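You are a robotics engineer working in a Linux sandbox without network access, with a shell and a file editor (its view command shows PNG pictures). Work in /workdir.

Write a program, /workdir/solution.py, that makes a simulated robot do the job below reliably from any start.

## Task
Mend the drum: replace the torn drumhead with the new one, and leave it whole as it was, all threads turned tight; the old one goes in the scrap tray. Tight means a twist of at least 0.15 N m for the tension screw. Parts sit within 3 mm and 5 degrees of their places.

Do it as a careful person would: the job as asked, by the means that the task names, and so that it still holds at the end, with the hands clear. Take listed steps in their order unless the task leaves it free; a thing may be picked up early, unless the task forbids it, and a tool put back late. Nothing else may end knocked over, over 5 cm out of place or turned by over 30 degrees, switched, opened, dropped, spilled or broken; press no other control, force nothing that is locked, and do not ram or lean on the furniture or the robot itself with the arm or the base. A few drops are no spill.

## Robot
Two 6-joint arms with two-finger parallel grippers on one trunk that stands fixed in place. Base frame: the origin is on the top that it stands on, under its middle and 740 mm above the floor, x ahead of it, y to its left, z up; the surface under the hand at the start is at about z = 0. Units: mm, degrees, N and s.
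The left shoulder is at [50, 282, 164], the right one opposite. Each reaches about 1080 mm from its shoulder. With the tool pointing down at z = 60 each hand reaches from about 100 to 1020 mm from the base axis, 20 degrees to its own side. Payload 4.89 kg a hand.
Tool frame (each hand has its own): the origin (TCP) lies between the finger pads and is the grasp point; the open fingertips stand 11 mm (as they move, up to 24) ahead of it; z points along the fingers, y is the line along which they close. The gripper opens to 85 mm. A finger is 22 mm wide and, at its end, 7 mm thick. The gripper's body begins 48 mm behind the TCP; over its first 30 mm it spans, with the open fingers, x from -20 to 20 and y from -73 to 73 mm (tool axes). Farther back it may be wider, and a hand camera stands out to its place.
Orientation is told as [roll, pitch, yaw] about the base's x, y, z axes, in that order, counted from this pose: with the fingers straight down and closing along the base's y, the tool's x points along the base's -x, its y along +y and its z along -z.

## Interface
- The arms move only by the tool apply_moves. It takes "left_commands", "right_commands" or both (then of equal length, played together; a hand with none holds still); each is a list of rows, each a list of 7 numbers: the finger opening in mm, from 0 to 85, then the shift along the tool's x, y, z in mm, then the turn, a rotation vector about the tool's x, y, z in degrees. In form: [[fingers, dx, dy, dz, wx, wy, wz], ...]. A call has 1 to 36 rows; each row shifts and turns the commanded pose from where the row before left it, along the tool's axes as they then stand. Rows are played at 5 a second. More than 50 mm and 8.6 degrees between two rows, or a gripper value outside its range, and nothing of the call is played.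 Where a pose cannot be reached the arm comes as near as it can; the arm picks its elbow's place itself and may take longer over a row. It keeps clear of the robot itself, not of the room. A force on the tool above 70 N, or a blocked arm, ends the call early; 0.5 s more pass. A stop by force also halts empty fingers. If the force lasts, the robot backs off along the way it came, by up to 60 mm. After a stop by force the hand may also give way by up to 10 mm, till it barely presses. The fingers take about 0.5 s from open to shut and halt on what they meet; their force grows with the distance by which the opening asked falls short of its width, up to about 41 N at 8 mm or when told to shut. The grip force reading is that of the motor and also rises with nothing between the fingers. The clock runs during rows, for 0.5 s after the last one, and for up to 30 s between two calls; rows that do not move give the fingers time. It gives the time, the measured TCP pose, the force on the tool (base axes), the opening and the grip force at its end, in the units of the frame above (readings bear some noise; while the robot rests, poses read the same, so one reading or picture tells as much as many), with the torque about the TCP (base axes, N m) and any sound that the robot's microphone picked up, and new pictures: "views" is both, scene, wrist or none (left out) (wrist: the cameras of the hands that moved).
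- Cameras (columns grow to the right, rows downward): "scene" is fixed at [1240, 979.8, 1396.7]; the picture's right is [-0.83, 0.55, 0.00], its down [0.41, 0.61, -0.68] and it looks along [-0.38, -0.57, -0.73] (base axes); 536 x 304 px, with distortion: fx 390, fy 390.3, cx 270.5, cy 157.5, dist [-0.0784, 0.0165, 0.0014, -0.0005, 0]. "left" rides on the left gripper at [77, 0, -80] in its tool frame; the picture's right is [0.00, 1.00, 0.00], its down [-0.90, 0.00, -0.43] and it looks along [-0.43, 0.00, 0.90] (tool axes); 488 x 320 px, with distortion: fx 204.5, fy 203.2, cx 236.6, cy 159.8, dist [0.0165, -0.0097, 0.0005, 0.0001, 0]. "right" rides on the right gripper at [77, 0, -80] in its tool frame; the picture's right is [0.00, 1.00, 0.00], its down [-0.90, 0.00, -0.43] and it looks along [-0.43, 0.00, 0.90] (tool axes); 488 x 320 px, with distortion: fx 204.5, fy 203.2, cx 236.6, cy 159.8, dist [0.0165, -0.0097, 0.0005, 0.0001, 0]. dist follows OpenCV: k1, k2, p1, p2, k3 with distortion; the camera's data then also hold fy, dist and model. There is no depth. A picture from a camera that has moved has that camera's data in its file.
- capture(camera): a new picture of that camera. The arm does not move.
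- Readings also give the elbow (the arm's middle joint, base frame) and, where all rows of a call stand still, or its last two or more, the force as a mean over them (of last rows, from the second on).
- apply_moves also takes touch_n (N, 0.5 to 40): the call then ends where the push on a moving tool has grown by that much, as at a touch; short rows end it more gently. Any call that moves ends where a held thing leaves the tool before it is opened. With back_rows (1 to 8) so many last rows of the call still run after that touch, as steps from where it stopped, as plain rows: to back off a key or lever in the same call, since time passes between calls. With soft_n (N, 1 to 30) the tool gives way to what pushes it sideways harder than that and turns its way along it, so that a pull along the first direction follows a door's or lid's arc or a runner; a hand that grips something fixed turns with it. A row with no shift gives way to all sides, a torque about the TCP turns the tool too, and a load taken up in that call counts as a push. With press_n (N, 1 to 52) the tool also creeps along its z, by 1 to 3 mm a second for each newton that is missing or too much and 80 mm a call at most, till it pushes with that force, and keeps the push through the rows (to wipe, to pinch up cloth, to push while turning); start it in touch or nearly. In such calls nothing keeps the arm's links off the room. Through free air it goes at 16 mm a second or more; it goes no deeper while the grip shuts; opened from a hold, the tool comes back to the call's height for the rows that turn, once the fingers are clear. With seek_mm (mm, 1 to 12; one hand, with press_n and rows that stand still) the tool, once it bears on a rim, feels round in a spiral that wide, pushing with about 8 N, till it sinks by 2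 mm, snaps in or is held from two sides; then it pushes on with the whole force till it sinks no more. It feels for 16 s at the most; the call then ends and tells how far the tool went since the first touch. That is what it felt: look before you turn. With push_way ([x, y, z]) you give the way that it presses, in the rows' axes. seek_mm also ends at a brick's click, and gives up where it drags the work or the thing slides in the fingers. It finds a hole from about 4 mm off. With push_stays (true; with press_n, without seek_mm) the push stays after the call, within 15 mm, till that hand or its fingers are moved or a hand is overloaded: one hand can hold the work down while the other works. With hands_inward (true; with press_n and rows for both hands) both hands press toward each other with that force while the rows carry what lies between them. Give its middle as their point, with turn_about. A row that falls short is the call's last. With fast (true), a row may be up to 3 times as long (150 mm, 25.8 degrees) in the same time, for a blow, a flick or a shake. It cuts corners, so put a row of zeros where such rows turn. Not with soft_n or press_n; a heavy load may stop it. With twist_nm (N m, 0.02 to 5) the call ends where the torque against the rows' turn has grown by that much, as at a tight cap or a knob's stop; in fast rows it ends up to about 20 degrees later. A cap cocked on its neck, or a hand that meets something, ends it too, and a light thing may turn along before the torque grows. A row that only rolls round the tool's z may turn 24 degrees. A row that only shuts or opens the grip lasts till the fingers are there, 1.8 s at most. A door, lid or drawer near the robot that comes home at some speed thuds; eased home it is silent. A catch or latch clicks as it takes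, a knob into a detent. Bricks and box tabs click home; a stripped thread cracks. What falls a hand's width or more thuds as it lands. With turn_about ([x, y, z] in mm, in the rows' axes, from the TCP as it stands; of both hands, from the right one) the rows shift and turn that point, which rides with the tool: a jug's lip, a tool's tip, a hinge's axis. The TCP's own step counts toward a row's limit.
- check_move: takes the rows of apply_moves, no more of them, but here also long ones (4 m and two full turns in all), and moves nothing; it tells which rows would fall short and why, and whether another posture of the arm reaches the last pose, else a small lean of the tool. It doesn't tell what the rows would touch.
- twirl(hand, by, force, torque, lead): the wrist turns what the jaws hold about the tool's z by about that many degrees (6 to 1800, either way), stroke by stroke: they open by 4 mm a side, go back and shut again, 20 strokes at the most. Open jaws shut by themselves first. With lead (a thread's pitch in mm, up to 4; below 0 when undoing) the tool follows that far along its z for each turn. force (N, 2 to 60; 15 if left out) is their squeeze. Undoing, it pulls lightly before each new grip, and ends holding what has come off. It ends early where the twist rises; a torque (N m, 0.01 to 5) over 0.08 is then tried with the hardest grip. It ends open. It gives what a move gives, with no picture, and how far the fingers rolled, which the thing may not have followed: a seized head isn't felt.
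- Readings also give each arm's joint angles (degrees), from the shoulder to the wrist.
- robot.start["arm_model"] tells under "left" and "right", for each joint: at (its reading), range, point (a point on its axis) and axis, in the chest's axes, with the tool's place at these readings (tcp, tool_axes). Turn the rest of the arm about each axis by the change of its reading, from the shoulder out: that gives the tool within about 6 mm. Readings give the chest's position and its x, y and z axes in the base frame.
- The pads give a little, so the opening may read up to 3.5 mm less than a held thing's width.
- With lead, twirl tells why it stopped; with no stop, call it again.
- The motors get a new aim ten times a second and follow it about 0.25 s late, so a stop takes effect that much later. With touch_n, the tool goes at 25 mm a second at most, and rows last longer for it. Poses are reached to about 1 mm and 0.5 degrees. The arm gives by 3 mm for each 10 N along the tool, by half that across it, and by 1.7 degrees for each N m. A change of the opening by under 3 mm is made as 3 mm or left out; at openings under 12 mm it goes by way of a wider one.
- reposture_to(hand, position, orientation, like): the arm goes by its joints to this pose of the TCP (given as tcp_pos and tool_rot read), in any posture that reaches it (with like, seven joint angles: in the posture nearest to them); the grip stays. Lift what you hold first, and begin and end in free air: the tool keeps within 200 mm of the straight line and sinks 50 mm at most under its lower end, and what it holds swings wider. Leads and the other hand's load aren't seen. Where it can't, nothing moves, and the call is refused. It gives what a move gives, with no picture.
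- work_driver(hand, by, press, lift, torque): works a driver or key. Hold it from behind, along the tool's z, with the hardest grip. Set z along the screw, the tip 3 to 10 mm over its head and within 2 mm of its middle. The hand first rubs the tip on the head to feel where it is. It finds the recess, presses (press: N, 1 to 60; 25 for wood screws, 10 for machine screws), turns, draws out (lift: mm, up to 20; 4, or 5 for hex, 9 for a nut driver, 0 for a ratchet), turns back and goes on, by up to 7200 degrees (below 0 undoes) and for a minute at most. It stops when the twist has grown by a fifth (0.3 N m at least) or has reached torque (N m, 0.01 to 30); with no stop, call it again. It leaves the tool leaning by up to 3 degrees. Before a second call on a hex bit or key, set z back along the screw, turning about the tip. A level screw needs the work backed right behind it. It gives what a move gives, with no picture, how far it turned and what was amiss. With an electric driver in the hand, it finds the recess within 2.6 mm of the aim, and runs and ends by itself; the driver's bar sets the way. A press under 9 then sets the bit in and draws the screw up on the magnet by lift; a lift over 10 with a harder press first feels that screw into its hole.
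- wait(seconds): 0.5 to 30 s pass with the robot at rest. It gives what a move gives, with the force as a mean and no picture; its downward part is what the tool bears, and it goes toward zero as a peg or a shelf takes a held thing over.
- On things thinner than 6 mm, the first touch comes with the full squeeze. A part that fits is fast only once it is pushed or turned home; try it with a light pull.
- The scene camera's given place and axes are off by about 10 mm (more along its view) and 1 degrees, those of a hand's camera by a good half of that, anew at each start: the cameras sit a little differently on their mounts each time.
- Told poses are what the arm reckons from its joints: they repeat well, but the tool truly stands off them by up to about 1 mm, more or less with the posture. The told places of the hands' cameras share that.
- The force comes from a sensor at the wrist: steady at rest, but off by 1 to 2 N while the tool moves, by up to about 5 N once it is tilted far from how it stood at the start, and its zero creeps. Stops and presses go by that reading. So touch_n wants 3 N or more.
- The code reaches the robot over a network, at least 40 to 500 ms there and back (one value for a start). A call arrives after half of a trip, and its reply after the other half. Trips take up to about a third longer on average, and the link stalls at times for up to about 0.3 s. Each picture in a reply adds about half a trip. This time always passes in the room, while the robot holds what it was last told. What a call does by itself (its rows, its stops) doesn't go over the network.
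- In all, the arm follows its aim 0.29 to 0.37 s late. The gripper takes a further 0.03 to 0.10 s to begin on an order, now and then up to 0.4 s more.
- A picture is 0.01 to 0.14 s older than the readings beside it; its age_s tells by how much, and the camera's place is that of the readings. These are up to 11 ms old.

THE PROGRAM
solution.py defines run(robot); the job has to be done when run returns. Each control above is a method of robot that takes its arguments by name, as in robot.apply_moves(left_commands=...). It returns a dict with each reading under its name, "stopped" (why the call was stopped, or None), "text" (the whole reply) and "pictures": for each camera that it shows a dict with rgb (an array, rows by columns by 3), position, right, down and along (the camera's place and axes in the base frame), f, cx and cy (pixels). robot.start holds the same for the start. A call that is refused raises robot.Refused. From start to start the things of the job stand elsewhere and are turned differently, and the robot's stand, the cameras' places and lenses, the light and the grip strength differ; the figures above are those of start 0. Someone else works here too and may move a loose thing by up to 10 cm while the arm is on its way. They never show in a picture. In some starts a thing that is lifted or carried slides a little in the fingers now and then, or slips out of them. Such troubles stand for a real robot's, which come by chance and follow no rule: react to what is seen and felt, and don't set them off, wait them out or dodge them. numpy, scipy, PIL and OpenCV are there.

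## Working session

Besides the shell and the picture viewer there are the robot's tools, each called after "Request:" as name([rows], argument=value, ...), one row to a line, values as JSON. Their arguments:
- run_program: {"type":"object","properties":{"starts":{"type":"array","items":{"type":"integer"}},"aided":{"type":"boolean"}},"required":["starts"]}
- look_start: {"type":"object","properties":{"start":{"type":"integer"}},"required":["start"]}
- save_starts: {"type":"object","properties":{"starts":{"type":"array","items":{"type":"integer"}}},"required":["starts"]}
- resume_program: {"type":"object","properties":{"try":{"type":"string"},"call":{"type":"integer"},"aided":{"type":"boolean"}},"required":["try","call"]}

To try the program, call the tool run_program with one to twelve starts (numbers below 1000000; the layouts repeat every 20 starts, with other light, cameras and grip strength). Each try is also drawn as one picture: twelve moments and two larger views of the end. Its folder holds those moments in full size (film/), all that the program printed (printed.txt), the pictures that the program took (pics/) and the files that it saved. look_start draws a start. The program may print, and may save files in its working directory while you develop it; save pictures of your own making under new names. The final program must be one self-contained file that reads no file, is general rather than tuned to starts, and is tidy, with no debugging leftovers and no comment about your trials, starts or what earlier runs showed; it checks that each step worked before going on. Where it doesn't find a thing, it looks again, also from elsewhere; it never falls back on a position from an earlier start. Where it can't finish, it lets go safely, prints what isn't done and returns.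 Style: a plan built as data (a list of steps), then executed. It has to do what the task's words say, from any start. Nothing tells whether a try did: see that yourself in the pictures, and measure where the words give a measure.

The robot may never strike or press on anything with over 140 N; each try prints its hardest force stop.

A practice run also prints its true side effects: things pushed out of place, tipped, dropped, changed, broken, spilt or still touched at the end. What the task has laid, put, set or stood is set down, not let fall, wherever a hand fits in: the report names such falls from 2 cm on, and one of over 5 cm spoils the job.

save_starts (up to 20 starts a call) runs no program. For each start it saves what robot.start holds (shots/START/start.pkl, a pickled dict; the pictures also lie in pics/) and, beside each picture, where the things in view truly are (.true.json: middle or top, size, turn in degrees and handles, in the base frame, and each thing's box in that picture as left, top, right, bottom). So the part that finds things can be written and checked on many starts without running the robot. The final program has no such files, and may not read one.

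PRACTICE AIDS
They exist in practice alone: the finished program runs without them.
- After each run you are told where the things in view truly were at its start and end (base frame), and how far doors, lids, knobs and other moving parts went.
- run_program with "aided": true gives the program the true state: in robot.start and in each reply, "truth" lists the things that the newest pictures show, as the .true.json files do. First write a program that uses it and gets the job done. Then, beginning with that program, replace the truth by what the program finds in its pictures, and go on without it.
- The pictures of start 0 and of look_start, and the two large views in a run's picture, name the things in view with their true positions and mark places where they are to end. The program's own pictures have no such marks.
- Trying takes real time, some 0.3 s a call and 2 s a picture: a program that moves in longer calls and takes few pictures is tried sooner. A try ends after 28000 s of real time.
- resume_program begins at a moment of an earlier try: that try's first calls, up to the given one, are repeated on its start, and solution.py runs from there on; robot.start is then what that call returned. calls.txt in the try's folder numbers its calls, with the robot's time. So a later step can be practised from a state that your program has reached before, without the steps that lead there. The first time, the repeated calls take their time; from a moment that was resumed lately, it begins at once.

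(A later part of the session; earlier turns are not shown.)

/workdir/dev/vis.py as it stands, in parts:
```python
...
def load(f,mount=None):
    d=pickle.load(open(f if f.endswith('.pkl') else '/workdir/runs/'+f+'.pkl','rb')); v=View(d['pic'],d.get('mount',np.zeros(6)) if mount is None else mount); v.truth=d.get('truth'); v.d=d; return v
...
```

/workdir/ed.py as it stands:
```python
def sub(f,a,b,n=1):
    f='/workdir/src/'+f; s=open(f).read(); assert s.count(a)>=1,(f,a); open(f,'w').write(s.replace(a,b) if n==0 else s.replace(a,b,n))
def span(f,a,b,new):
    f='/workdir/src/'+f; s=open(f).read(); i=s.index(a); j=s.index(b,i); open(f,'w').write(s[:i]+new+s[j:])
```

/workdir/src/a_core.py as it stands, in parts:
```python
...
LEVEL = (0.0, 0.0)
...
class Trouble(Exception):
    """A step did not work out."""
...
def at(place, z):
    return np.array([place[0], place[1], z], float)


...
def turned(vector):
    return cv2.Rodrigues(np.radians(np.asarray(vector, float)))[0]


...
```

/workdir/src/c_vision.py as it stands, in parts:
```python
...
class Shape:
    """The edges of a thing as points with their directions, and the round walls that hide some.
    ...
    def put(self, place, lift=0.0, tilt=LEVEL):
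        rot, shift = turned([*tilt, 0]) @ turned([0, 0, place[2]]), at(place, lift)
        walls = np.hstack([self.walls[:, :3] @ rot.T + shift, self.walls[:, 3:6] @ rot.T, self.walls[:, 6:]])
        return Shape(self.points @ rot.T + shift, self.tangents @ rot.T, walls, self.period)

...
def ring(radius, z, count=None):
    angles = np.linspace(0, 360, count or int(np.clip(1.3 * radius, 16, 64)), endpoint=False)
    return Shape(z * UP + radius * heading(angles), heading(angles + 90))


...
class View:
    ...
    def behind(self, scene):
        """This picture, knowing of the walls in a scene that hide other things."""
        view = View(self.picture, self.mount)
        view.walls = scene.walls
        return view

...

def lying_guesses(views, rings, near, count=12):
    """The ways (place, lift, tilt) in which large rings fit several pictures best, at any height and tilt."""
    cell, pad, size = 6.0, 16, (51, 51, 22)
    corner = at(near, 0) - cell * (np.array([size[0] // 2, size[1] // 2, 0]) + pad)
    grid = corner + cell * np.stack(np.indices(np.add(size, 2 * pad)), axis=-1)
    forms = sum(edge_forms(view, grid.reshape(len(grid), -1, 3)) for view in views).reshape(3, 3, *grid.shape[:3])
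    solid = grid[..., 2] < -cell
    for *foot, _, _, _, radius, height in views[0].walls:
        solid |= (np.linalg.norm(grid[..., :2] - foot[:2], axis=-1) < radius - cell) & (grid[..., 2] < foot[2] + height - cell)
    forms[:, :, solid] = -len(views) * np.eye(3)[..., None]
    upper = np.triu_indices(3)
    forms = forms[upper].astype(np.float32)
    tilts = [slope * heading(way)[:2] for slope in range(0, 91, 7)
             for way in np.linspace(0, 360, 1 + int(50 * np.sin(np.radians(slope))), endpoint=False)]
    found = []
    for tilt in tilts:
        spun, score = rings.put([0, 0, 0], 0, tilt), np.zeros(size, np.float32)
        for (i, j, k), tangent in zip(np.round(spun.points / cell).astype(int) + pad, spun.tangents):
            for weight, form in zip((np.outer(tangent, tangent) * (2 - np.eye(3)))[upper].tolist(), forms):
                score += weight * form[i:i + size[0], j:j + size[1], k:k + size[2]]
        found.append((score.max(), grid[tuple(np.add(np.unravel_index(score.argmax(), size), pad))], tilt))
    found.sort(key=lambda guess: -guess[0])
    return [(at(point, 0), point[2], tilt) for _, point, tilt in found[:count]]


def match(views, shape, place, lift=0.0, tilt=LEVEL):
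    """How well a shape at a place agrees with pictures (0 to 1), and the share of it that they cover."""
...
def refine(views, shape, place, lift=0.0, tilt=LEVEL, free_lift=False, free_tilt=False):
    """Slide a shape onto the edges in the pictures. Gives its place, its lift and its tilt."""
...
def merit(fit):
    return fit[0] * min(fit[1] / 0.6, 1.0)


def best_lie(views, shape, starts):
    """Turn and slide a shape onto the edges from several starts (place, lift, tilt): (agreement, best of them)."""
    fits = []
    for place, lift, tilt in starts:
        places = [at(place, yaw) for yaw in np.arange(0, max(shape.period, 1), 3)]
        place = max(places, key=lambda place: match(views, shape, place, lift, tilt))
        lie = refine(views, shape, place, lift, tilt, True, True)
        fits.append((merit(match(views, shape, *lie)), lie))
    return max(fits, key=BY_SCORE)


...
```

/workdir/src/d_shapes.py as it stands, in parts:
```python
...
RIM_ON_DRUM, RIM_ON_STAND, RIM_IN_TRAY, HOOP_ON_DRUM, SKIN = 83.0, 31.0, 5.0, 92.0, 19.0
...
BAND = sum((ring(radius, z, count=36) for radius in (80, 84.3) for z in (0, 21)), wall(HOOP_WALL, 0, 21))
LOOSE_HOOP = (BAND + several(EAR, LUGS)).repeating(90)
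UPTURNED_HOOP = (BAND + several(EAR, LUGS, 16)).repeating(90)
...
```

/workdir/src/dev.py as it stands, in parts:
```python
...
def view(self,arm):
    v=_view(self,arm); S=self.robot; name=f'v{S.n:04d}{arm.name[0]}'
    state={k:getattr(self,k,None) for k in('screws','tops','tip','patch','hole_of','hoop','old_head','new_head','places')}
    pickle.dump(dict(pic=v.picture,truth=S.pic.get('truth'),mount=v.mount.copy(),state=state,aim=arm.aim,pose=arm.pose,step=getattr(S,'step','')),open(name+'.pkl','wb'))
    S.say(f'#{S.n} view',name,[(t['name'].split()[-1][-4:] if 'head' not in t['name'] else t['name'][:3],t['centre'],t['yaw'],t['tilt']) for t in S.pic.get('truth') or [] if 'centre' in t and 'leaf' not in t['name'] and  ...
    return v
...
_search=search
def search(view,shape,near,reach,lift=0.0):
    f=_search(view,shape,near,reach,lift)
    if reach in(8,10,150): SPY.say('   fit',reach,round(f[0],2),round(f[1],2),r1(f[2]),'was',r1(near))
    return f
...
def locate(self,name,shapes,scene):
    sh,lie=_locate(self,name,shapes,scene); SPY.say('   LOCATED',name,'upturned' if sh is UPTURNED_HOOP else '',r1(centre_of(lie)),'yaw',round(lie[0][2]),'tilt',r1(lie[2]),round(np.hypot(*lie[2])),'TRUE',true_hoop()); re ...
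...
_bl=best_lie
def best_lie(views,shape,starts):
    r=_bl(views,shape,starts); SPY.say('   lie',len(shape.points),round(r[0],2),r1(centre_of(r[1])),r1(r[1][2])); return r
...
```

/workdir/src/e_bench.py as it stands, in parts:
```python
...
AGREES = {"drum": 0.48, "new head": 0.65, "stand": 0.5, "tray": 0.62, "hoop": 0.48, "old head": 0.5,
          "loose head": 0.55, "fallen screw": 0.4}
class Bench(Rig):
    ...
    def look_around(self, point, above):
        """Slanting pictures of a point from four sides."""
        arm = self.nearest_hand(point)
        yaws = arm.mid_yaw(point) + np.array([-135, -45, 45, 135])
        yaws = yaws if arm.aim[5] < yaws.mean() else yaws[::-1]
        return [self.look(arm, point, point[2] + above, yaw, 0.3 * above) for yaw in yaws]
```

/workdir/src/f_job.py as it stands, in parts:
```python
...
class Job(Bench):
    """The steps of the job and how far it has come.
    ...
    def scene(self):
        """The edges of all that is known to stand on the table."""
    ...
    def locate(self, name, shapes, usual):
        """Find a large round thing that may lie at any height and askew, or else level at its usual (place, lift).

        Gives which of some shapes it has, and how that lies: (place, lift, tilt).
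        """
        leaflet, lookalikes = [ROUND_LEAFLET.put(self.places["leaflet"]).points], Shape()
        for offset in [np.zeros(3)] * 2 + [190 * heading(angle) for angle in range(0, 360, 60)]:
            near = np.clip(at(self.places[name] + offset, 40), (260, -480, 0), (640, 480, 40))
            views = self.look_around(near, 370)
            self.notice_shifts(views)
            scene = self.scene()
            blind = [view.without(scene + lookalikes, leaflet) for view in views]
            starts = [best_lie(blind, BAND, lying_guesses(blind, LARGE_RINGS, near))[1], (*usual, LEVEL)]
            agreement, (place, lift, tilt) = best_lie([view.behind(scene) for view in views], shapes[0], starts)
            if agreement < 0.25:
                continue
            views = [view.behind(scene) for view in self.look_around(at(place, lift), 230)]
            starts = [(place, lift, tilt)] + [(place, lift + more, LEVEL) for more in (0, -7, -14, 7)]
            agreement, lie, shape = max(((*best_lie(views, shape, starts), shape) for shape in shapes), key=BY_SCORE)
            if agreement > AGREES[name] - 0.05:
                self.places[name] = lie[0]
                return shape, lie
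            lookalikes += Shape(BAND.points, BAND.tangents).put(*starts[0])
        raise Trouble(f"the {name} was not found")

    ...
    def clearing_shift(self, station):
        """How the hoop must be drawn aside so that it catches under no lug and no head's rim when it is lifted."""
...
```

```bash
cd /workdir; cat > /tmp/e6.py <<'E'
import sys; sys.path.insert(0,'/workdir')
from ed import *
span('c_vision.py','def best_lie(','def search(','''def best_lie(views, shape, starts):
    """Slide a shape onto the edges from several starts (place, lift, tilt). Gives the best agreement, and that lie."""
    def agreement(lie):
        return merit(match(views, shape, *lie)) - buried(shape.put(*lie).points, views[0].walls, 3.0).mean()

    lie = max((refine(views, shape, *start, True, True) for start in starts), key=agreement)
    return agreement(lie), lie


''')
sub('c_vision.py','''def lying_guesses(''','''def buried(points, walls, depth):
    """Which points lie deeper than that in the table, or within or under upright walls."""
    inside = points[..., 2] < -depth
    for x, y, z, *_, radius, height in walls:
        within = np.hypot(points[..., 0] - x, points[..., 1] - y) < radius - depth
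        inside |= within & (points[..., 2] < z + height - depth)
    return inside


def lying_guesses(''')
span('c_vision.py','    solid = grid[..., 2] < -cell','    upper = np.triu','''    forms[:, :, buried(grid, views[0].walls, cell)] = -len(views) * np.eye(3)[..., None]
''')
span('f_job.py','''            agreement, (place, lift, tilt) = best_lie([view.behind''','''        raise Trouble(f"the {name} was not found")''','''            agreement, (place, lift, tilt) = best_lie([view.behind(scene) for view in views], BAND, starts)
            if agreement < 0.4:
                continue
            views = [view.behind(scene) for view in self.look_around(at(place, lift), 230)]
            starts = [(place, lift, tilt)] + [(place, lift + more, LEVEL) for more in (0, -7, -14, 7)]
            place, lift, tilt = best_lie(views, BAND, starts)[1]
            turns = itertools.product(shapes, (at(place, yaw) for yaw in range(-45, 45, 3)))
            shape, place = max(turns, key=lambda turn: match(views, *turn, lift, tilt))
            lie = refine(views, shape, place, lift, tilt, True, True)
            if match(views, shape, *lie)[0] > AGREES[name] - 0.05:
                self.places[name] = lie[0]
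                return shape, lie
            lookalikes += Shape(BAND.points, BAND.tangents).put(*lie)
''')
E
python /tmp/e6.py; ./mk.sh src/dev.py v/exp_hoop.py; cd dev; cat > t36.py <<'E'
from vis import *
def J(v):
    j=Job(Rb); j.__dict__.update(v.d['state']); return j
def cases(pat):
    for d in sorted(glob.glob(f'/workdir/runs/{pat}*')):
        names=[]
        for l in open(d+'/log.txt'):
            if ' view ' in l: names.append(l.split()[2])
            if 'LOCATED' in l: yield d.split('/')[-1],names[-8:]
def one(a):
    run,ns=a; V=[load(f'{run}/{n}') for n in ns]; j=J(V[0]); t0=time.time(); it=iter([V[:4],V[4:]]); j.look_around=lambda *a:next(it)
    import vis; log=[]
    def bl(*a): r=best_lie(*a); log.append(r[0]); return r
    vis.best_lie=bl
    try: sh,lie=j.locate('hoop',(LOOSE_HOOP,UPTURNED_HOOP),(j.places['drum'],HOOP_ON_DRUM))
    except StopIteration: return run,ns[0],'FAIL',np.round(log,2)
    finally: vis.best_lie=best_lie
    T=[(x['centre'],x['tilt']) for v in V for x in v.truth if x['name']=='drum hoop'][:1]
    B=[v.behind(j.scene()) for v in V[4:]]
    return run,ns[0],np.round(log,2),'UP' if sh is UPTURNED_HOOP else '',np.round([match(B,s,*lie)[0] for s in(LOOSE_HOOP,UPTURNED_HOOP)],2),(at(lie[0],lie[1])+turned([*lie[2],0])@[0,0,10.5]-T[0][0]).round(),round(np.hypot(*lie[2])),T[0][1],j.clearing_shift(lie).round(),round(time.time()-t0)
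if __name__=='__main__':
    with ProcessPoolExecutor(2) as ex:
        for r in ex.map(one,list(cases(sys.argv[1]))): print(*r)
E
OMP_NUM_THREADS=1 python t36.py 034
```

```text
034_start120 v0260l [0.51 0.72 0.78]  [0.63 0.42] [ 0. -1. -0.] 1 0 [0. 0. 0.] 14
034_start120 v0308r FAIL [0.59 0.63 0.47]
034_start120 v0352l [0.63 0.65 0.5 ]  [0.5  0.49] [ 189. -220.   46.] 2 10 [29.  6.  0.] 13
034_start120 v0399l FAIL [0.75 0.75 0.53]
034_start120 v0447l [0.44 0.77 0.76]  [0.61 0.39] [ 0. -2. -0.] 1 0 [0. 0. 0.] 13
034_start122 v0274l [0.69 0.69 0.71]  [0.66 0.41] [0. 1. 3.] 0 0 [0. 0. 0.] 12
034_start122 v0306l [0.67 0.67 0.72]  [0.66 0.42] [-1.  1.  3.] 0 0 [0. 0. 0.] 13
034_start122 v0337r [0.79 0.75 0.71]  [0.53 0.33] [ 1. -2.  1.] 50 51 [-3. 11.  0.] 14
034_start122 v0385r [0.72 0.72 0.69]  [0.55 0.33] [ 1. -1.  1.] 41 42 [0. 0. 0.] 13
034_start122 v0444l [0.72 0.69 0.7 ]  [0.53 0.34] [ 1. -2. -1.] 45 46 [-6. 13.  0.] 14
034_start126 v0260r FAIL [0.6  0.61 0.51]
034_start129 v0272r [0.63 0.63 0.71]  [0.62 0.37] [-2. -2. -2.] 3 3 [0. 0. 0.] 14
034_start129 v0317r [0.77 0.75 0.7 ]  [0.56 0.32] [-2. -1. -2.] 45 46 [ -2. -12.   0.] 12
034_start129 v0362r [0.7  0.64 0.7 ]  [0.61 0.4 ] [-2. -2. -3.] 3 3 [ 6. -4.  0.] 15
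034_start129 v0438l [0.57 0.82 0.79]  [0.67 0.44] [ 1. -2. -1.] 1 0 [0. 0. 0.] 13
034_start129 v0487r [0.7  0.67 0.69]  [0.59 0.35] [-2. -2. -2.] 18 18 [ -4. -28.   0.] 14
```

```bash
cd /workdir/dev; cat > t37.py <<'E'
from t36 import *
for run,ns in cases('034'):
    V=[load(f'{run}/{n}') for n in ns[:4]]; j=J(V[0]); B=[v.behind(j.scene()) for v in V]
    lie=refine(B,LOOSE_HOOP,j.places['drum'],HOOP_ON_DRUM)
    T=[(x['centre'],x['tilt']) for v in V for x in v.truth if x['name']=='drum hoop'][:1]
    print(run,ns[0],np.round(match(B,LOOSE_HOOP,*lie),2),np.round(match(B,BAND,*lie),2),np.round(match(B,ring(84.3,21)+ring(80,21),*lie),2),(lie[0]-j.places['drum']).round(),T)
E
python t37.py
```

```text
034_start120 v0260l [0.6 1. ] [0.7 1. ] [0.73 1.  ] [ 1. -1. -0.] [([578.0, -76.0, 102.0], 0)]
034_start120 v0308r [0.31 1.  ] [0.62 1.  ] [0.5 1. ] [ 1. -3.  0.] [([492.0, 85.0, 15.0], 3)]
034_start120 v0352l [0.31 0.71] [0.55 0.67] [0.6  0.66] [2. 6. 0.] [([388.0, 146.0, 45.0], 10)]
034_start120 v0399l [0.37 0.97] [0.74 0.94] [0.7  0.95] [-1.  1.  1.] [([562.0, -57.0, 105.0], 16)]
034_start120 v0447l [0.58 1.  ] [0.72 1.  ] [0.74 1.  ] [-0.  0.  0.] [([575.0, -75.0, 102.0], 0)]
034_start122 v0274l [0.36 0.44] [0.66 0.4 ] [0.84 0.38] [-6. 11. -1.] [([259.0, 253.0, 10.0], 0)]
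034_start122 v0306l [0.38 0.64] [0.57 0.67] [0.66 0.65] [-5.  8. -2.] [([268.0, 251.0, 10.0], 0)]
034_start122 v0337r [0.29 1.  ] [0.47 1.  ] [0.41 1.  ] [-2. -1. -3.] [([566.0, -40.0, 72.0], 51)]
034_start122 v0385r [0.22 1.  ] [0.46 1.  ] [0.39 1.  ] [-2.  0.  0.] [([516.0, -14.0, 63.0], 42)]
034_start122 v0444l [0.24 1.  ] [0.44 1.  ] [0.39 1.  ] [-1.  0. -0.] [([546.0, -25.0, 68.0], 46)]
034_start126 v0260r [0.31 1.  ] [0.59 1.  ] [0.46 1.  ] [-3.  1.  0.] [([404.0, 51.0, 52.0], 25)]
034_start129 v0272r [0.32 1.  ] [0.58 1.  ] [0.49 1.  ] [ 1. -1.  1.] [([597.0, -187.0, 15.0], 3)]
034_start129 v0317r [0.34 0.74] [0.54 0.74] [0.46 0.72] [ 1. -0. -2.] [([555.0, -68.0, 68.0], 46)]
034_start129 v0362r [0.28 1.  ] [0.6 1. ] [0.44 1.  ] [-0. -1. -1.] [([581.0, -158.0, 15.0], 3)]
034_start129 v0438l [0.71 1.  ] [0.82 1.  ] [0.82 1.  ] [ 3. -1.  2.] [([573.0, 27.0, 102.0], 0)]
034_start129 v0487r [0.32 1.  ] [0.6 1. ] [0.46 1.  ] [-0. -1. -0.] [([548.0, -148.0, 36.0], 18)]
```

```bash
cd /workdir; wc -l src/*.py; cat src/f_job.py
```

```text
   230 src/a_core.py
   139 src/b_plan.py
   310 src/c_vision.py
   121 src/d_shapes.py
    87 src/dev.py
   132 src/e_bench.py
   971 src/f_job.py
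  1990 total


# ---------------------------------------------------------------- the job

SCREW_GRIP, SCREW_OPENING, SCREW_HANG = 141.5, 38.0, 9.0
HOOP_GRIP, HOOP_OPENING = 12.2, 25.0
STROKE, PITCH = 320.0, 1.0
TIGHT = 0.27
GENTLY = 1.5
HEAD_IN_HAND = np.array([0.0, 0.0, SCREW_HANG + 7])
LYING_SLOPE, STOOD_UP_LEAN = 11.0, 36.0

# A way to take a lying screw: how far from the middle of its head, how far short of its axis, and how wide it
# is there; the hand's yaw from the screw's direction, its roll about the screw, and its slant.
Pick = collections.namedtuple("Pick", "along short width turn roll slant")
STANDING_UP, PLAIN_PICK, TOPPLING = (Pick(0, 0, 25, 180, 0, slant) for slant in (45, 0, -25))
UPENDED_PICKS = [Pick(0, 0, 25, turn, 0, slant) for slant in (45, 0) for turn in range(0, 360, 30)]
PICK_KINDS = (
    ((0, 0, 25), (0,), (0, 20, -20)), ((0, 0, 28), (25, -25), (0,)),
    ((0, 10, 17), (90,), (0,)), ((0, 10, 25), (60, 120), (0,)),
    ((20, 0, 11), (0,), (0, 18, -18)), ((37, 0, 5), (0,), (0, 10, -10)), ((50, 0, 5), (0,), (0,)),
)
PICKS = [Pick(*where, turn + flip, roll, slant) for where, turns, rolls in PICK_KINDS
         for turn, flip, roll, slant in itertools.product(turns, (180, 0), rolls, (0, 20, 40, -20))]

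# A way to hold the hoop: where on it, the hand's yaw from there, and its slant.
Hold = collections.namedtuple("Hold", "angle turn slant")
PLAIN_HOLDS = [Hold(angle, turn, 0) for angle in (45, 135, 225, 315) for turn in (90, -90)]
ALL_HOLDS = [Hold(angle + more, turn, slant) for angle, turn, _ in PLAIN_HOLDS
             for more in (0, -20, 20) for slant in (0, -22, 22, -45, 45)]


def hanging_tip(lean):
    """Where the tip of a screw is, in the tool's axes, that hangs in the fingers at an angle."""
    return HEAD_IN_HAND + turned([0, lean, 0]) @ [0, 0, SCREW_LENGTH - 7]


def lean_of(tip):
    lean = np.degrees(np.arctan2(tip[0], tip[2] - HEAD_IN_HAND[2]))
    return lean if abs(lean) > 4 else 0.0


def tip_pose(tip, point, yaw):
    """The pose in which the held screw stands upright with its tip at a point."""
    return holding_pose(tip, point, yaw, -lean_of(tip))


def picking_pose(arm, head, way, pick):
    """The pose in which a hand takes a screw that lies with its head at a point and its tip in a direction."""
    point, yaw = head + pick.along * (heading(way) - np.tan(np.radians(LYING_SLOPE)) * UP), way + pick.turn
    rot = turned(pick.roll * heading(way)) @ axes(pose(point, yaw)) @ turned([0, pick.slant, 0])
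    return arm.fit(pose_from(point - rot @ (HEAD_IN_HAND + pick.short * UP), rot, yaw))


class Job(Bench):
    """The steps of the job and how far it has come.

    Each part is at a named place, in a "hand", or "astray": out of the hand and not yet seen again.
    """

    def __init__(self, robot):
        super().__init__(robot)
        self.screws = dict.fromkeys(range(4), "drum")
        self.tops = dict.fromkeys(range(4), SCREW_TOP)
        self.hole_of = {}
        self.hoop, self.old_head, self.new_head = "drum", "drum", "stand"
        self.holder, self.hold, self.tip, self.patch = None, None, None, None
        self.drum_stood, self.hoop_offset = None, np.zeros(3)
        self.failed_picks = []

    # ------------------------------------------------------------ seeing the things as they are now

    def shape(self, name):
        if name == "drum":
            if self.hoop == "drum":
                shape = HOOP_RINGS.put([0, 0, 0], HOOP_ON_DRUM)
                for k, lug in enumerate(LUGS):
                    shape += SCREW.put(lug, self.tops[k]) if self.screws[k] == "drum" else EAR.put(lug, HOOP_ON_DRUM)
            elif "drum" in (self.old_head, self.new_head):
                shape = HEAD.put([0, 0, 0], RIM_ON_DRUM) + LUG_TOPS
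            else:
                shape = SHELL + LUG_TOPS
            return (shape + DOT.put([0, 0, 0], RIM_ON_DRUM) if self.new_head == "drum" else shape).repeating(90)
        if name == "stand":
            free = self.free_holes()
            return PLATE + several(TUBE, HOLES[free], TUBE_TOP) + several(SCREW, np.delete(HOLES, free, 0), PARKED_TOP)
        return {"new head": (HEAD + DOT).put([0, 0, 0], RIM_ON_STAND), "tray": TRAY, "hoop": HOOP}[name]

    def scene(self):
        """The edges of all that is known to stand on the table."""
        shapes = [self.shape(name).put(self.places[name]) for name in ("drum", "stand", "tray")]
        shapes.append((self.shape("new head") if self.new_head == "stand" else POST).put(self.places["new head"]))
        shapes.append(wall(75, 0, 100).put(self.places["drum"]))
        if self.old_head == "tray":
            shapes.append(HEAD.put(self.places["old head"], RIM_IN_TRAY))
        if self.hoop == "table":
            shapes.append(HOOP.put(self.places["hoop"]))
        return sum(shapes, Shape())

    def measure(self, arm, name, yaw=None):
        return self.find(arm, name, self.shape(name), yaw)

    def notice_shifts(self, views):
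        """Correct the places of things that pictures clearly show elsewhere."""
        for name in ("drum", "stand", "tray") + ("new head",) * (self.new_head == "stand"):
            shape, place = self.shape(name), self.places[name]
            fit = max((search(view, shape, place, 60) for view in views), key=merit)
            if merit(match(views, shape, fit[2])) > max(AGREES[name], merit(match(views, shape, place)) + 0.2):
                self.places[name] = fit[2]

    def locate(self, name, shapes, usual):
        """Find a large round thing that may lie at any height and askew, or else level at its usual (place, lift).

        Gives which of some shapes it has, and how that lies: (place, lift, tilt).
        """
        leaflet, lookalikes = [ROUND_LEAFLET.put(self.places["leaflet"]).points], Shape()
        for offset in [np.zeros(3)] * 2 + [190 * heading(angle) for angle in range(0, 360, 60)]:
            near = np.clip(at(self.places[name] + offset, 40), (260, -480, 0), (640, 480, 40))
            views = self.look_around(near, 370)
            self.notice_shifts(views)
            scene = self.scene()
            blind = [view.without(scene + lookalikes, leaflet) for view in views]
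            starts = [best_lie(blind, BAND, lying_guesses(blind, LARGE_RINGS, near))[1], (*usual, LEVEL)]
            agreement, (place, lift, tilt) = best_lie([view.behind(scene) for view in views], BAND, starts)
            if agreement < 0.4:
                continue
            views = [view.behind(scene) for view in self.look_around(at(place, lift), 230)]
            starts = [(place, lift, tilt)] + [(place, lift + more, LEVEL) for more in (0, -7, -14, 7)]
            place, lift, tilt = best_lie(views, BAND, starts)[1]
            turns = itertools.product(shapes, (at(place, yaw) for yaw in range(-45, 45, 3)))
            shape, place = max(turns, key=lambda turn: match(views, *turn, lift, tilt))
            lie = refine(views, shape, place, lift, tilt, True, True)
            if match(views, shape, *lie)[0] > AGREES[name] - 0.05:
                self.places[name] = lie[0]
                return shape, lie
            lookalikes += Shape(BAND.points, BAND.tangents).put(*lie)
        raise Trouble(f"the {name} was not found")

    def survey(self):
        """Find everything from above, and learn how the hands' cameras sit on their mounts."""
        names = ("drum", "new head", "stand", "tray")
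        views = {arm: [] for arm in self.arms}
        fits = {name: (0.0, 0.0, None) for name in names}
        for count, (x, y) in enumerate(((370, 240), (540, 220), (480, 340), (640, 160))):
            self.together({arm: pose([x, -arm.side * y, 420], 0) for arm in self.arms}, grips=dict.fromkeys(self.arms, 85))
            for arm in self.arms:
                view = self.view(arm)
                views[arm].append(view)
                for name in names:
                    fit = search(view, self.shape(name), np.array([x, -arm.side * y, 0.0]), 260)
                    fits[name] = max(fits[name], fit, key=merit)
            if count and all(merit(fits[name]) > AGREES[name] for name in names):
                break
        else:
            raise Trouble("not found: " + ", ".join(name for name in names if merit(fits[name]) <= AGREES[name]))
        self.places.update({name: fit[2] for name, fit in fits.items()})
        self.places["leaflet"] = np.mean([find_leaflet(views[arm][:1]) for arm in self.arms], axis=0)
        for arm in (self.right, self.left):
            self.tune_camera(arm, views[arm])
        self.places["leaflet"] = find_leaflet([views[arm][0] for arm in self.arms])
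        for name in names:
            fit = max((search(view, self.shape(name), self.places[name], 60) for arm in self.arms for view in views[arm]), key=merit)
            self.places[name] = fit[2]

    def tune_camera(self, arm, views):
        top = at(self.places["drum"], SCREW_TOP)
        for turn, height in ((-135, 290), (-45, 230), (45, 290), (135, 230)):
            views.append(self.look(arm, top, height, arm.mid_yaw(top) + turn))
        marks, starts = [], {}
        for name, parts in MARKS.items():
            for v, view in enumerate(views):
                fit = search(view, self.shape(name), self.places[name], 25)
                if merit(fit) > AGREES[name] - 0.1:
                    starts.update({(v, len(marks) + m): spot(fit[2], part[2]) for m, part in enumerate(parts)})
            marks += [part[:2] for part in parts]
        mount = self.mounts[arm]
        if calibrate(views, marks, starts) > 0.3 or np.abs(mount / [30, 30, 30, 3, 3, 3]).max() > 1:
            mount[:] = 0
            raise Trouble(f"the pictures of the {arm.name} camera do not agree")

    # ------------------------------------------------------------ moving the drum

    def room_at_screws(self, drum):
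        return min(max(self.upright_room(arm, spot(drum, lug), SCREW_GRIP) for arm in self.arms) for lug in LUGS)

    def draw_drum_near(self):
        """Where a screw is out of easy reach, slide the drum to the nearest free place from which it is not."""
        drum = self.places["drum"]
        if self.room_at_screws(drum) > 12:
            return
        needed = {name: min(gap - 1, 135) for name, gap in gaps_on_table(drum, self.places).items() if name != "drum"}
        for distance, angle in itertools.product(np.arange(20, 200, 10), np.arange(0, 360, 15)):
            goal = drum + distance * heading(angle)
            gaps = gaps_on_table(goal, self.places)
            if all(gaps[name] > gap for name, gap in needed.items()) and self.room_at_screws(goal) > 22:
                self.drum_stood = drum if self.drum_stood is None else self.drum_stood
                return self.slide_drum(goal)
        raise Trouble("there is no place from which all screws can be reached")

    def slide_drum_back(self):
        if self.drum_stood is not None:
            self.slide_drum(self.drum_stood)

    def slide_drum(self, goal):
        arm, hold, _ = self.choose_hoop_hold((self.places["drum"], HOOP_ON_DRUM), (goal, HOOP_ON_DRUM))
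        self.measure(arm, "drum")
        self.grip_hoop(arm, hold, self.places["drum"], HOOP_ON_DRUM)
        end = self.hoop_pose(arm, hold, goal, HOOP_ON_DRUM)
        arm.go(np.r_[end[:5], arm.aim[5] + wrap(end[5] - arm.aim[5])], step=8)
        arm.fingers(HOOP_OPENING)
        self.places["drum"] = goal
        self.measure(arm, "drum")
        if apart(self.places["drum"], goal) > 12:
            raise Trouble("the drum did not follow the hand")

    # ------------------------------------------------------------ handling a screw

    def lug(self, k):
        return spot(self.places["drum"], LUGS[k])

    def hole(self, j):
        return spot(self.places["stand"], HOLES[j])

    def free_holes(self):
        taken = [self.hole_of[k] for k, where in self.screws.items() if where == "stand"]
        return [j for j in range(4) if j not in taken]

    def choose_hand_and_hole(self, k):
        """The hand and the stand's hole for a screw, such that the screws still in the drum are served too."""
        waiting = [k] + [n for n, where in self.screws.items() if where == "drum" and n != k]
        at_lug = {(arm, n): self.upright_room(arm, self.lug(n), SCREW_GRIP) for arm in self.arms for n in range(4)}
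        at_hole = {(arm, j): self.upright_room(arm, self.hole(j), PARKED_TOP) for arm in self.arms for j in range(4)}

        def room(arm, n, j):
            return min(at_lug[arm, n], at_hole[arm, j], 30.0 if arm is self.left else 29.0)

        def rooms(holes):
            return sorted(max(room(arm, n, j) for arm in self.arms) for n, j in zip(waiting, holes))

        hole = max(itertools.permutations(self.free_holes(), len(waiting)), key=rooms)[0]
        return max(self.arms, key=lambda arm: room(arm, k, hole)), hole

    def hole_pose(self, arm, j, z, tip):
        """A screw's tip at a height over a hole: fingers closing along the row, the camera away from the drum."""
        towards_drum = bearing(self.places["drum"] - self.places["stand"])
        yaw = towards_drum + wrap(self.places["stand"][2] + 90 - towards_drum, 180)
        choices = [arm.fit(tip_pose(tip, at(self.hole(j), z), yaw + turn)) for turn in (0, 180)]
        return max(choices, key=lambda p: min(self.room(arm, p), 5.0))

    def measure_stand(self, arm, j):
        return self.measure(arm, "stand", self.hole_pose(arm, j, TUBE_TOP, hanging_tip(0))[5])

    def grip_screw(self, arm):
        arm.grasp("screw", 21.5, 27.0)

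    def over_screw(self, arm, k, way):
        """Bring the open fingers round a screw on the drum, ready to undo it (way 1) or do it up (way -1)."""
        view = self.measure(arm, "drum")
        point = screw_head(view, self.lug(k), self.tops[k], 8 if self.tops[k] >= LOOSE_TOP else 3)
        point = self.lug(k) if point is None else point
        start = pose(at(point, SCREW_GRIP), arm.mid_yaw(point) - way * STROKE / 2)
        self.approach(arm, start, SCREW_OPENING)
        return start

    def turn(self, arm, k, by, step=23.5, **options):
        """Turn a gripped screw, following its thread. False if it was stopped."""
        begin = arm.aim
        end = begin + [0, 0, by / 360 * PITCH, 0, 0, by]
        whole = self.play({arm: between(begin, end, 45.0, step)}, **options)
        self.tops[k] += (arm.aim[5] - begin[5]) / 360 * PITCH
        return whole

    def regrip(self, arm, start):
        """Let go of the screw and roll back for another stroke. Gives the force on the free hand."""
        arm.fingers(SCREW_OPENING)
        arm.go(np.r_[start[:5], arm.aim[5]])
        arm.roll(start[5])
        arm.settle(start, 1.2)
        unloaded = arm.force
        self.grip_screw(arm)
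        return unloaded

    def holds_fast(self, arm, unloaded):
        """Pull at the gripped screw until it follows or resists. If the thread holds it, go back down."""
< truncated lines 294-676 >
..., rest - 5), step=GENTLY, touch_n=GUARD)
        return arm.pose[2] - rest

    def free_patch(self, station, holds=None):
        """A patch of the table for the hoop that looks bare, with a hand and a hold that bring it there."""
        source, at_source = station[0], self.choose_hoop_hold(station, holds=holds)[2]
        points = [np.array([x, y, 0.0]) for x in np.arange(200, 640, 15) for y in np.arange(-600, 600, 15)]
        gaps = np.array([min(*gaps_on_table(point, self.places).values(), 130) for point in points])
        cramped = [max(0, *(290 - apart(point, arm.base) for arm in self.arms)) for point in points]
        costs = 0.2 * np.array(cramped) + 0.01 * np.array([apart(point, source) for point in points]) - gaps
        tried, seen = [], []
        for index in np.argsort(costs):
            point = points[index]
            if gaps[index] < 100 or any(apart(point, other) < 25 for other in tried):
                continue
            tried.append(point)
            best = (None, None, -np.inf)
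            for turn in (0, -45, 45, -90, 90) + (-135, 135, 180) * bool(holds):
                place = at(point, source[2] + turn)
                best = max(best, (*self.choose_hoop_hold(station, (place, 0.0), holds=holds), place), key=lambda way: way[2])
                if best[2] > min(15, at_source - 1):
                    break
            arm, hold, room, place = best
            if room > min(6, at_source - 1):
                seen.append((clutter(self.look(arm, point, 260), point, 100), place, arm, hold))
            if len(seen) > 2 or seen and seen[-1][0] < 0.004:
                break
        if not seen:
            raise Trouble("there is no free place for the hoop")
        return min(seen, key=BY_SCORE)[1:]

    def lay_hoop_aside(self):
        """Bring the hoop to a free patch of the table from wherever it is."""
        moves = {"drum": self.take_hoop_off, "hand": self.set_hoop_down, "astray": self.look_for_hoop}
        for _ in range(6):
            if self.hoop == "table":
                return
            moves[self.hoop]()
        raise Trouble("the hoop does not stay on the table")

    def take_hoop_off(self):
        self.patch, arm, hold = self.free_patch((self.places["drum"], HOOP_ON_DRUM))
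        self.measure(arm, "drum")
        self.lift_hoop(arm, hold, self.places["drum"], HOOP_ON_DRUM)

    def set_hoop_down(self):
        arm = self.holder
        self.travel(arm, self.hoop_pose(arm, self.hold, self.patch, 0.0))
        self.lower_hoop(arm, 0.0)
        arm.fingers(HOOP_OPENING)
        self.hoop, self.places["hoop"] = "astray", self.patch
        self.measure(arm, "hoop")
        self.hoop = "table"

    def look_for_hoop(self):
        """Find the fallen hoop, and pick it up unless it lies flat and clear of everything."""
        shape, station = self.locate("hoop", (LOOSE_HOOP, UPTURNED_HOOP), (self.places["drum"], HOOP_ON_DRUM))
        if shape is UPTURNED_HOOP:
            raise Trouble("the hoop lies upside down")
        clear = min(gaps_on_table(station[0], self.places).values()) > 100
        if clear and station[1] < 5 and np.hypot(*station[2]) < 4 and self.way_back()[2] > 6:
            self.hoop = "table"
        else:
            self.patch, arm, hold = self.free_patch(station, self.holds_on_fallen_hoop(station))
            self.lift_hoop(arm, hold, *station)

    def way_back(self):
        """The hand, the hold and the room for bringing the hoop from the table to the drum, and its place as held."""
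        best = (None, None, -np.inf)
        for turn in (0, 90, -90, 180):
            drum = self.places["drum"]
            place = at(self.places["hoop"], drum[2] + wrap(self.places["hoop"][2] - drum[2], 90) + turn)
            best = max(best, (*self.choose_hoop_hold((place, 0.0), (drum, HOOP_ON_DRUM)), place), key=lambda way: way[2])
            if best[2] > 15:
                break
        return best

    def check_hold(self, arm):
        """See from the ear under the camera how the hoop has turned in the fingers."""
        view, now = self.view(arm), arm.pose
        out = now[5] - self.hold.turn
        place = at(now[:3] - HOOP_WALL * heading(out), out - self.hold.angle)
        ear = min((spot(place, lug) for lug in LUGS), key=lambda point: apart(point, view.camera()[0]))
        agreement, seen = pinpoint(view, EAR, ear, now[2] - FINGERTIP - HOOP_GRIP - 1)
        if agreement < 0.4 or abs(apart(seen, place) - apart(ear, place)) > 4:
            raise Trouble("the hoop hangs askew in the fingers")
        self.hold = self.hold._replace(angle=self.hold.angle - wrap(bearing(seen - place) - bearing(ear - place)))

    def put_hoop_back(self):
        self.lay_hoop_aside()
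        arm, hold, _, self.places["hoop"] = self.way_back()
        view = self.measure(arm, "drum")
        head = self.places["drum"]
        shell = refine([view], (LUG_TOPS + wall(85, RIM_ON_DRUM, HOOP_ON_DRUM + 9)).repeating(90), head)[0]
        goal = at(shell + 0.3 * (head - shell), shell[2])
        self.measure(arm, "hoop")
        self.patch = self.places["hoop"]
        self.lift_hoop(arm, hold, self.patch, 0.0)
        self.travel(arm, self.hoop_pose(arm, hold, goal, HOOP_ON_DRUM))
        self.check_hold(arm)
        above = self.hoop_pose(arm, self.hold, goal, HOOP_ON_DRUM + 24)
        self.approach(arm, above)
        for offset in ROUND_ABOUT[:7]:
            arm.go(above + np.r_[offset, 0, 0, 0])
            if -4 < self.lower_hoop(arm, HOOP_ON_DRUM) < 6:
                break
            arm.go(raised(arm.aim, above[2]))
        else:
            raise Trouble("the hoop does not go down over the head")
        arm.fingers(HOOP_OPENING)
        self.hoop, self.places["hoop"] = "astray", goal
        self.find(arm, "hoop", HOOP.put([0, 0, 0], HOOP_ON_DRUM) + DOT.put([0, 0, 0], RIM_ON_DRUM))
        if max(apart(spot(self.places["hoop"], lug), spot(shell, lug)) for lug in LUGS) > 3:
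            raise Trouble("the hoop's ears are not over the lugs")
        self.hoop, self.places["drum"], self.hoop_offset = "drum", self.places["hoop"], shell - self.places["hoop"]

    # ------------------------------------------------------------ the drumheads

    def forces(self):
        self.play({arm: [arm.aim] * 3 for arm in self.arms})
        return np.array([arm.force for arm in self.arms])

    def squeeze(self, unloaded, line):
        left, right = (self.forces() - unloaded) @ heading(line)
        return (left - right) / 2

    def carry(self, start, end, turn=0.0, step=25.0, **options):
        """Move both hands as one, so that the point between them goes from start to end."""
        count = int(np.ceil(max((np.linalg.norm(end - start) + np.radians(abs(turn)) * 110) / step, abs(turn) / 5, 1)))
        paths = {arm: [] for arm in self.arms}
        for share, arm in itertools.product(np.linspace(0, 1, count + 1)[1:], self.arms):
            rot = turned([0, 0, share * turn])
            point = start + share * (end - start) + rot @ (arm.aim[:3] - start)
            paths[arm].append(pose_from(point, rot @ axes(arm.aim), arm.aim[5] + share * turn))
        return self.play(paths, **options)

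    def spread(self, line, by):
        self.together({arm: arm.aim + np.r_[-arm.side * by * heading(line), 0, 0, 0] for arm in self.arms}, step=2.0)

    def lift_head(self, point, line, slants):
        """Take a drumhead's rim between the two hands and lift it."""
        poses = {arm: arm.fit(clasp_pose(arm, point, point[2], line, slants[arm], 8.0)) for arm in self.arms}
        self.stow(self.left)
        for arm in (self.right, self.left):
            self.travel(arm, poses[arm], CLASP_OPENING)
        if not self.together(poses, touch_n=GUARD):
            raise Trouble("a hand met something beside the drumhead")
        for arm in self.arms:
            arm.settle(poses[arm])
        unloaded = self.forces()
        self.spread(line, -9.5)
        for _ in range(8):
            if self.squeeze(unloaded, line) > 7:
                break
            self.spread(line, -1.0)
        else:
            raise Trouble("the drumhead is not between the hands")
        self.carry(point, at(point, CARRY_HEIGHT), step=8)
        if self.squeeze(unloaded, line) < 3:
            raise Trouble("the drumhead has left the hands")

    def release_head(self, line):
        self.spread(line, 8.0)
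        self.together({arm: self.aloft(arm, arm.aim) for arm in self.arms}, step=20)
        for arm in self.arms:
            arm.trust_readings(1.0)

    def scrap_old_head(self):
        self.measure(self.left, "tray")
        tray = self.places["tray"]
        if self.old_head == "drum":
            self.measure(self.right, "drum")
            source = at(self.places["drum"], RIM_ON_DRUM)
        else:
            source = at(*self.locate("old head", [HEAD], (tray, RIM_IN_TRAY))[1][:2])
        if apart(source, tray) > 20 or source[2] > TRAY_TOP:
            target = at(tray, RIM_IN_TRAY + 2)
            slants = list(itertools.product((0, 10, -10), (0, 10, -10), (0, -180)))
            first, last, slants = plan_clasp(self.arms, self.places, source, target, slants, tray[2] + 45)
            self.old_head, self.places["old head"] = "astray", at(source, 0)
            self.lift_head(source, first, slants)
            self.places["old head"] = at(tray, 0)
            self.carry(at(source, CARRY_HEIGHT), at(target, CARRY_HEIGHT), last - first)
            self.carry(at(target, CARRY_HEIGHT), target, touch_n=GUARD)
            self.release_head(last)
        self.find(self.left, "old head", HEAD.put([0, 0, 0], RIM_IN_TRAY))
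        if apart(self.places["old head"], tray) > 20:
            raise Trouble("the old head does not lie in the tray")
        self.old_head = "tray"

    def seat_new_head(self):
        if self.new_head == "stand":
            self.measure(self.right, "drum")
            self.measure(self.right, "new head")
            source = at(self.places["new head"], RIM_ON_STAND)
        else:
            source = at(*self.locate("loose head", [HEAD + DOT], (self.places["drum"], RIM_ON_DRUM))[1][:2])
        shell = self.places["drum"]
        target, above = at(shell, RIM_ON_DRUM), at(shell, RIM_ON_DRUM + 24)
        slants = list(itertools.product((0, 10, -10, 20, -20), (0, 10, -10), (-180,)))
        first, last, slants = plan_clasp(self.arms, self.places, source, target, slants)
        self.new_head, self.places["loose head"] = "astray", at(source, 0)
        self.lift_head(source, first, slants)
        self.places["loose head"] = at(shell, 0)
        self.carry(at(source, CARRY_HEIGHT), at(target, CARRY_HEIGHT), last - first)
        self.carry(at(target, CARRY_HEIGHT), above)
        for _ in range(3):
            agreement, _, seen = search(self.view(self.right), DOT, at(target, 0), 10, above[2])
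            if agreement < 0.6 or apart(seen, target) < 0.7:
                break
            self.carry(at(seen, above[2]), above)
        self.carry(above, at(target, RIM_ON_DRUM - 1), step=2)
        self.release_head(last)
        self.find(self.right, "loose head", (HEAD + DOT).put([0, 0, 0], RIM_ON_DRUM))
        if apart(self.places["loose head"], shell) > 3:
            raise Trouble("the new head is not centred on the shell")
        self.new_head = "drum"

    # ------------------------------------------------------------ setbacks and the end

    def clear_hands(self):
        for arm in self.arms:
            self.stow(arm)

    def recover(self):
        """After a setback, bring the hands up. They let go of all but a free part that comes along."""
        for arm in self.arms:
            arm.trust_readings(1.0)
            clear = raised(arm.aim, max(arm.aim[2], TRAVEL_HEIGHT - 30))
            carries = arm.holds and "hand" in (self.hoop, *self.screws.values())
            if not (carries and arm.go(clear, step=3, touch_n=4)):
                if arm.grip == 0:
                    arm.fingers(arm.opening + 14)
                arm.go(clear, step=20)
        if self.holder and not self.holder.holds:
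            self.screws = {k: "astray" if where == "hand" else where for k, where in self.screws.items()}
            if self.hoop == "hand":
                middle = point_of(self.holder.aim, hoop_load(self.hold).mean(axis=0))
                self.hoop, self.places["hoop"] = "astray", at(middle, self.patch[2])

    def give_up(self):
        """Set down whatever is still held, and bring the hands up."""
        self.recover()
        for arm in self.arms:
            if arm.holds:
                arm.go(raised(arm.aim, FINGERTIP + 2), step=3, touch_n=4)
                arm.fingers(arm.opening + 14)
        self.recover()


def hoop_load(hold):
    """Points round the held hoop, in the tool's axes."""
    points = np.array([0.0, np.sign(hold.turn) * HOOP_WALL, HOOP_GRIP - 10]) + 90 * heading(np.arange(0, 360, 20))
    return points @ turned([0, hold.slant, 0]) + FINGERTIP * UP


def clutter(view, point, radius):
    """The share of a round patch of the table in which a picture shows edges."""
    offsets = np.arange(-radius - 12, radius + 13, 3.0)
    flat, covered = view.from_above(point[0] + offsets, point[1] + offsets, 0)
    inside = covered & (np.hypot(*np.meshgrid(offsets, offsets)) < radius)
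    grey = np.log(flat.mean(2) + 8)
    detail = np.abs(ndimage.gaussian_filter(grey, 1) - ndimage.gaussian_filter(grey, 3))
    return (detail[inside] > 0.07).mean() if inside.mean() > 0.3 else 1.0


CROSSWISE = (0, 2, 1, 3)
PLAN = [
    ("find the things", Job.survey),
    ("bring the drum within reach", Job.draw_drum_near),
    *((f"take out screw {k + 1}", Job.take_out_screw, k) for k in CROSSWISE),
    ("lay the hoop aside", Job.lay_hoop_aside),
    ("put the torn head in the scrap tray", Job.scrap_old_head),
    ("seat the new head", Job.seat_new_head),
    ("put the hoop back", Job.put_hoop_back),
    *((f"put in screw {k + 1}", Job.put_in_screw, k) for k in CROSSWISE),
    *((f"run screw {k + 1} down", Job.run_screw_down, k) for k in CROSSWISE),
    *((f"tighten screw {k + 1}", Job.tighten_screw, k) for k in CROSSWISE),
    ("slide the drum back", Job.slide_drum_back),
    ("clear the hands", Job.clear_hands),
]
ATTEMPTS = 5


def attempt(job, name, action, *arguments):
    """Do one step, trying again after a setback. False if it could not be done."""
    for count in range(ATTEMPTS):
        try:
            if count:
                job.recover()
            action(job, *arguments)
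            return True
        except (Trouble, job.robot.Refused) as trouble:
            print(f"{name}: {trouble}")
    return False


def run(robot):
    job = Job(robot)
    for index, step in enumerate(PLAN):
        if not attempt(job, *step):
            attempt(job, "let go", Job.give_up)
            print("Not done:", "; ".join(name for name, *_ in PLAN[index:]))
            return
    print("The drum is mended.")
```

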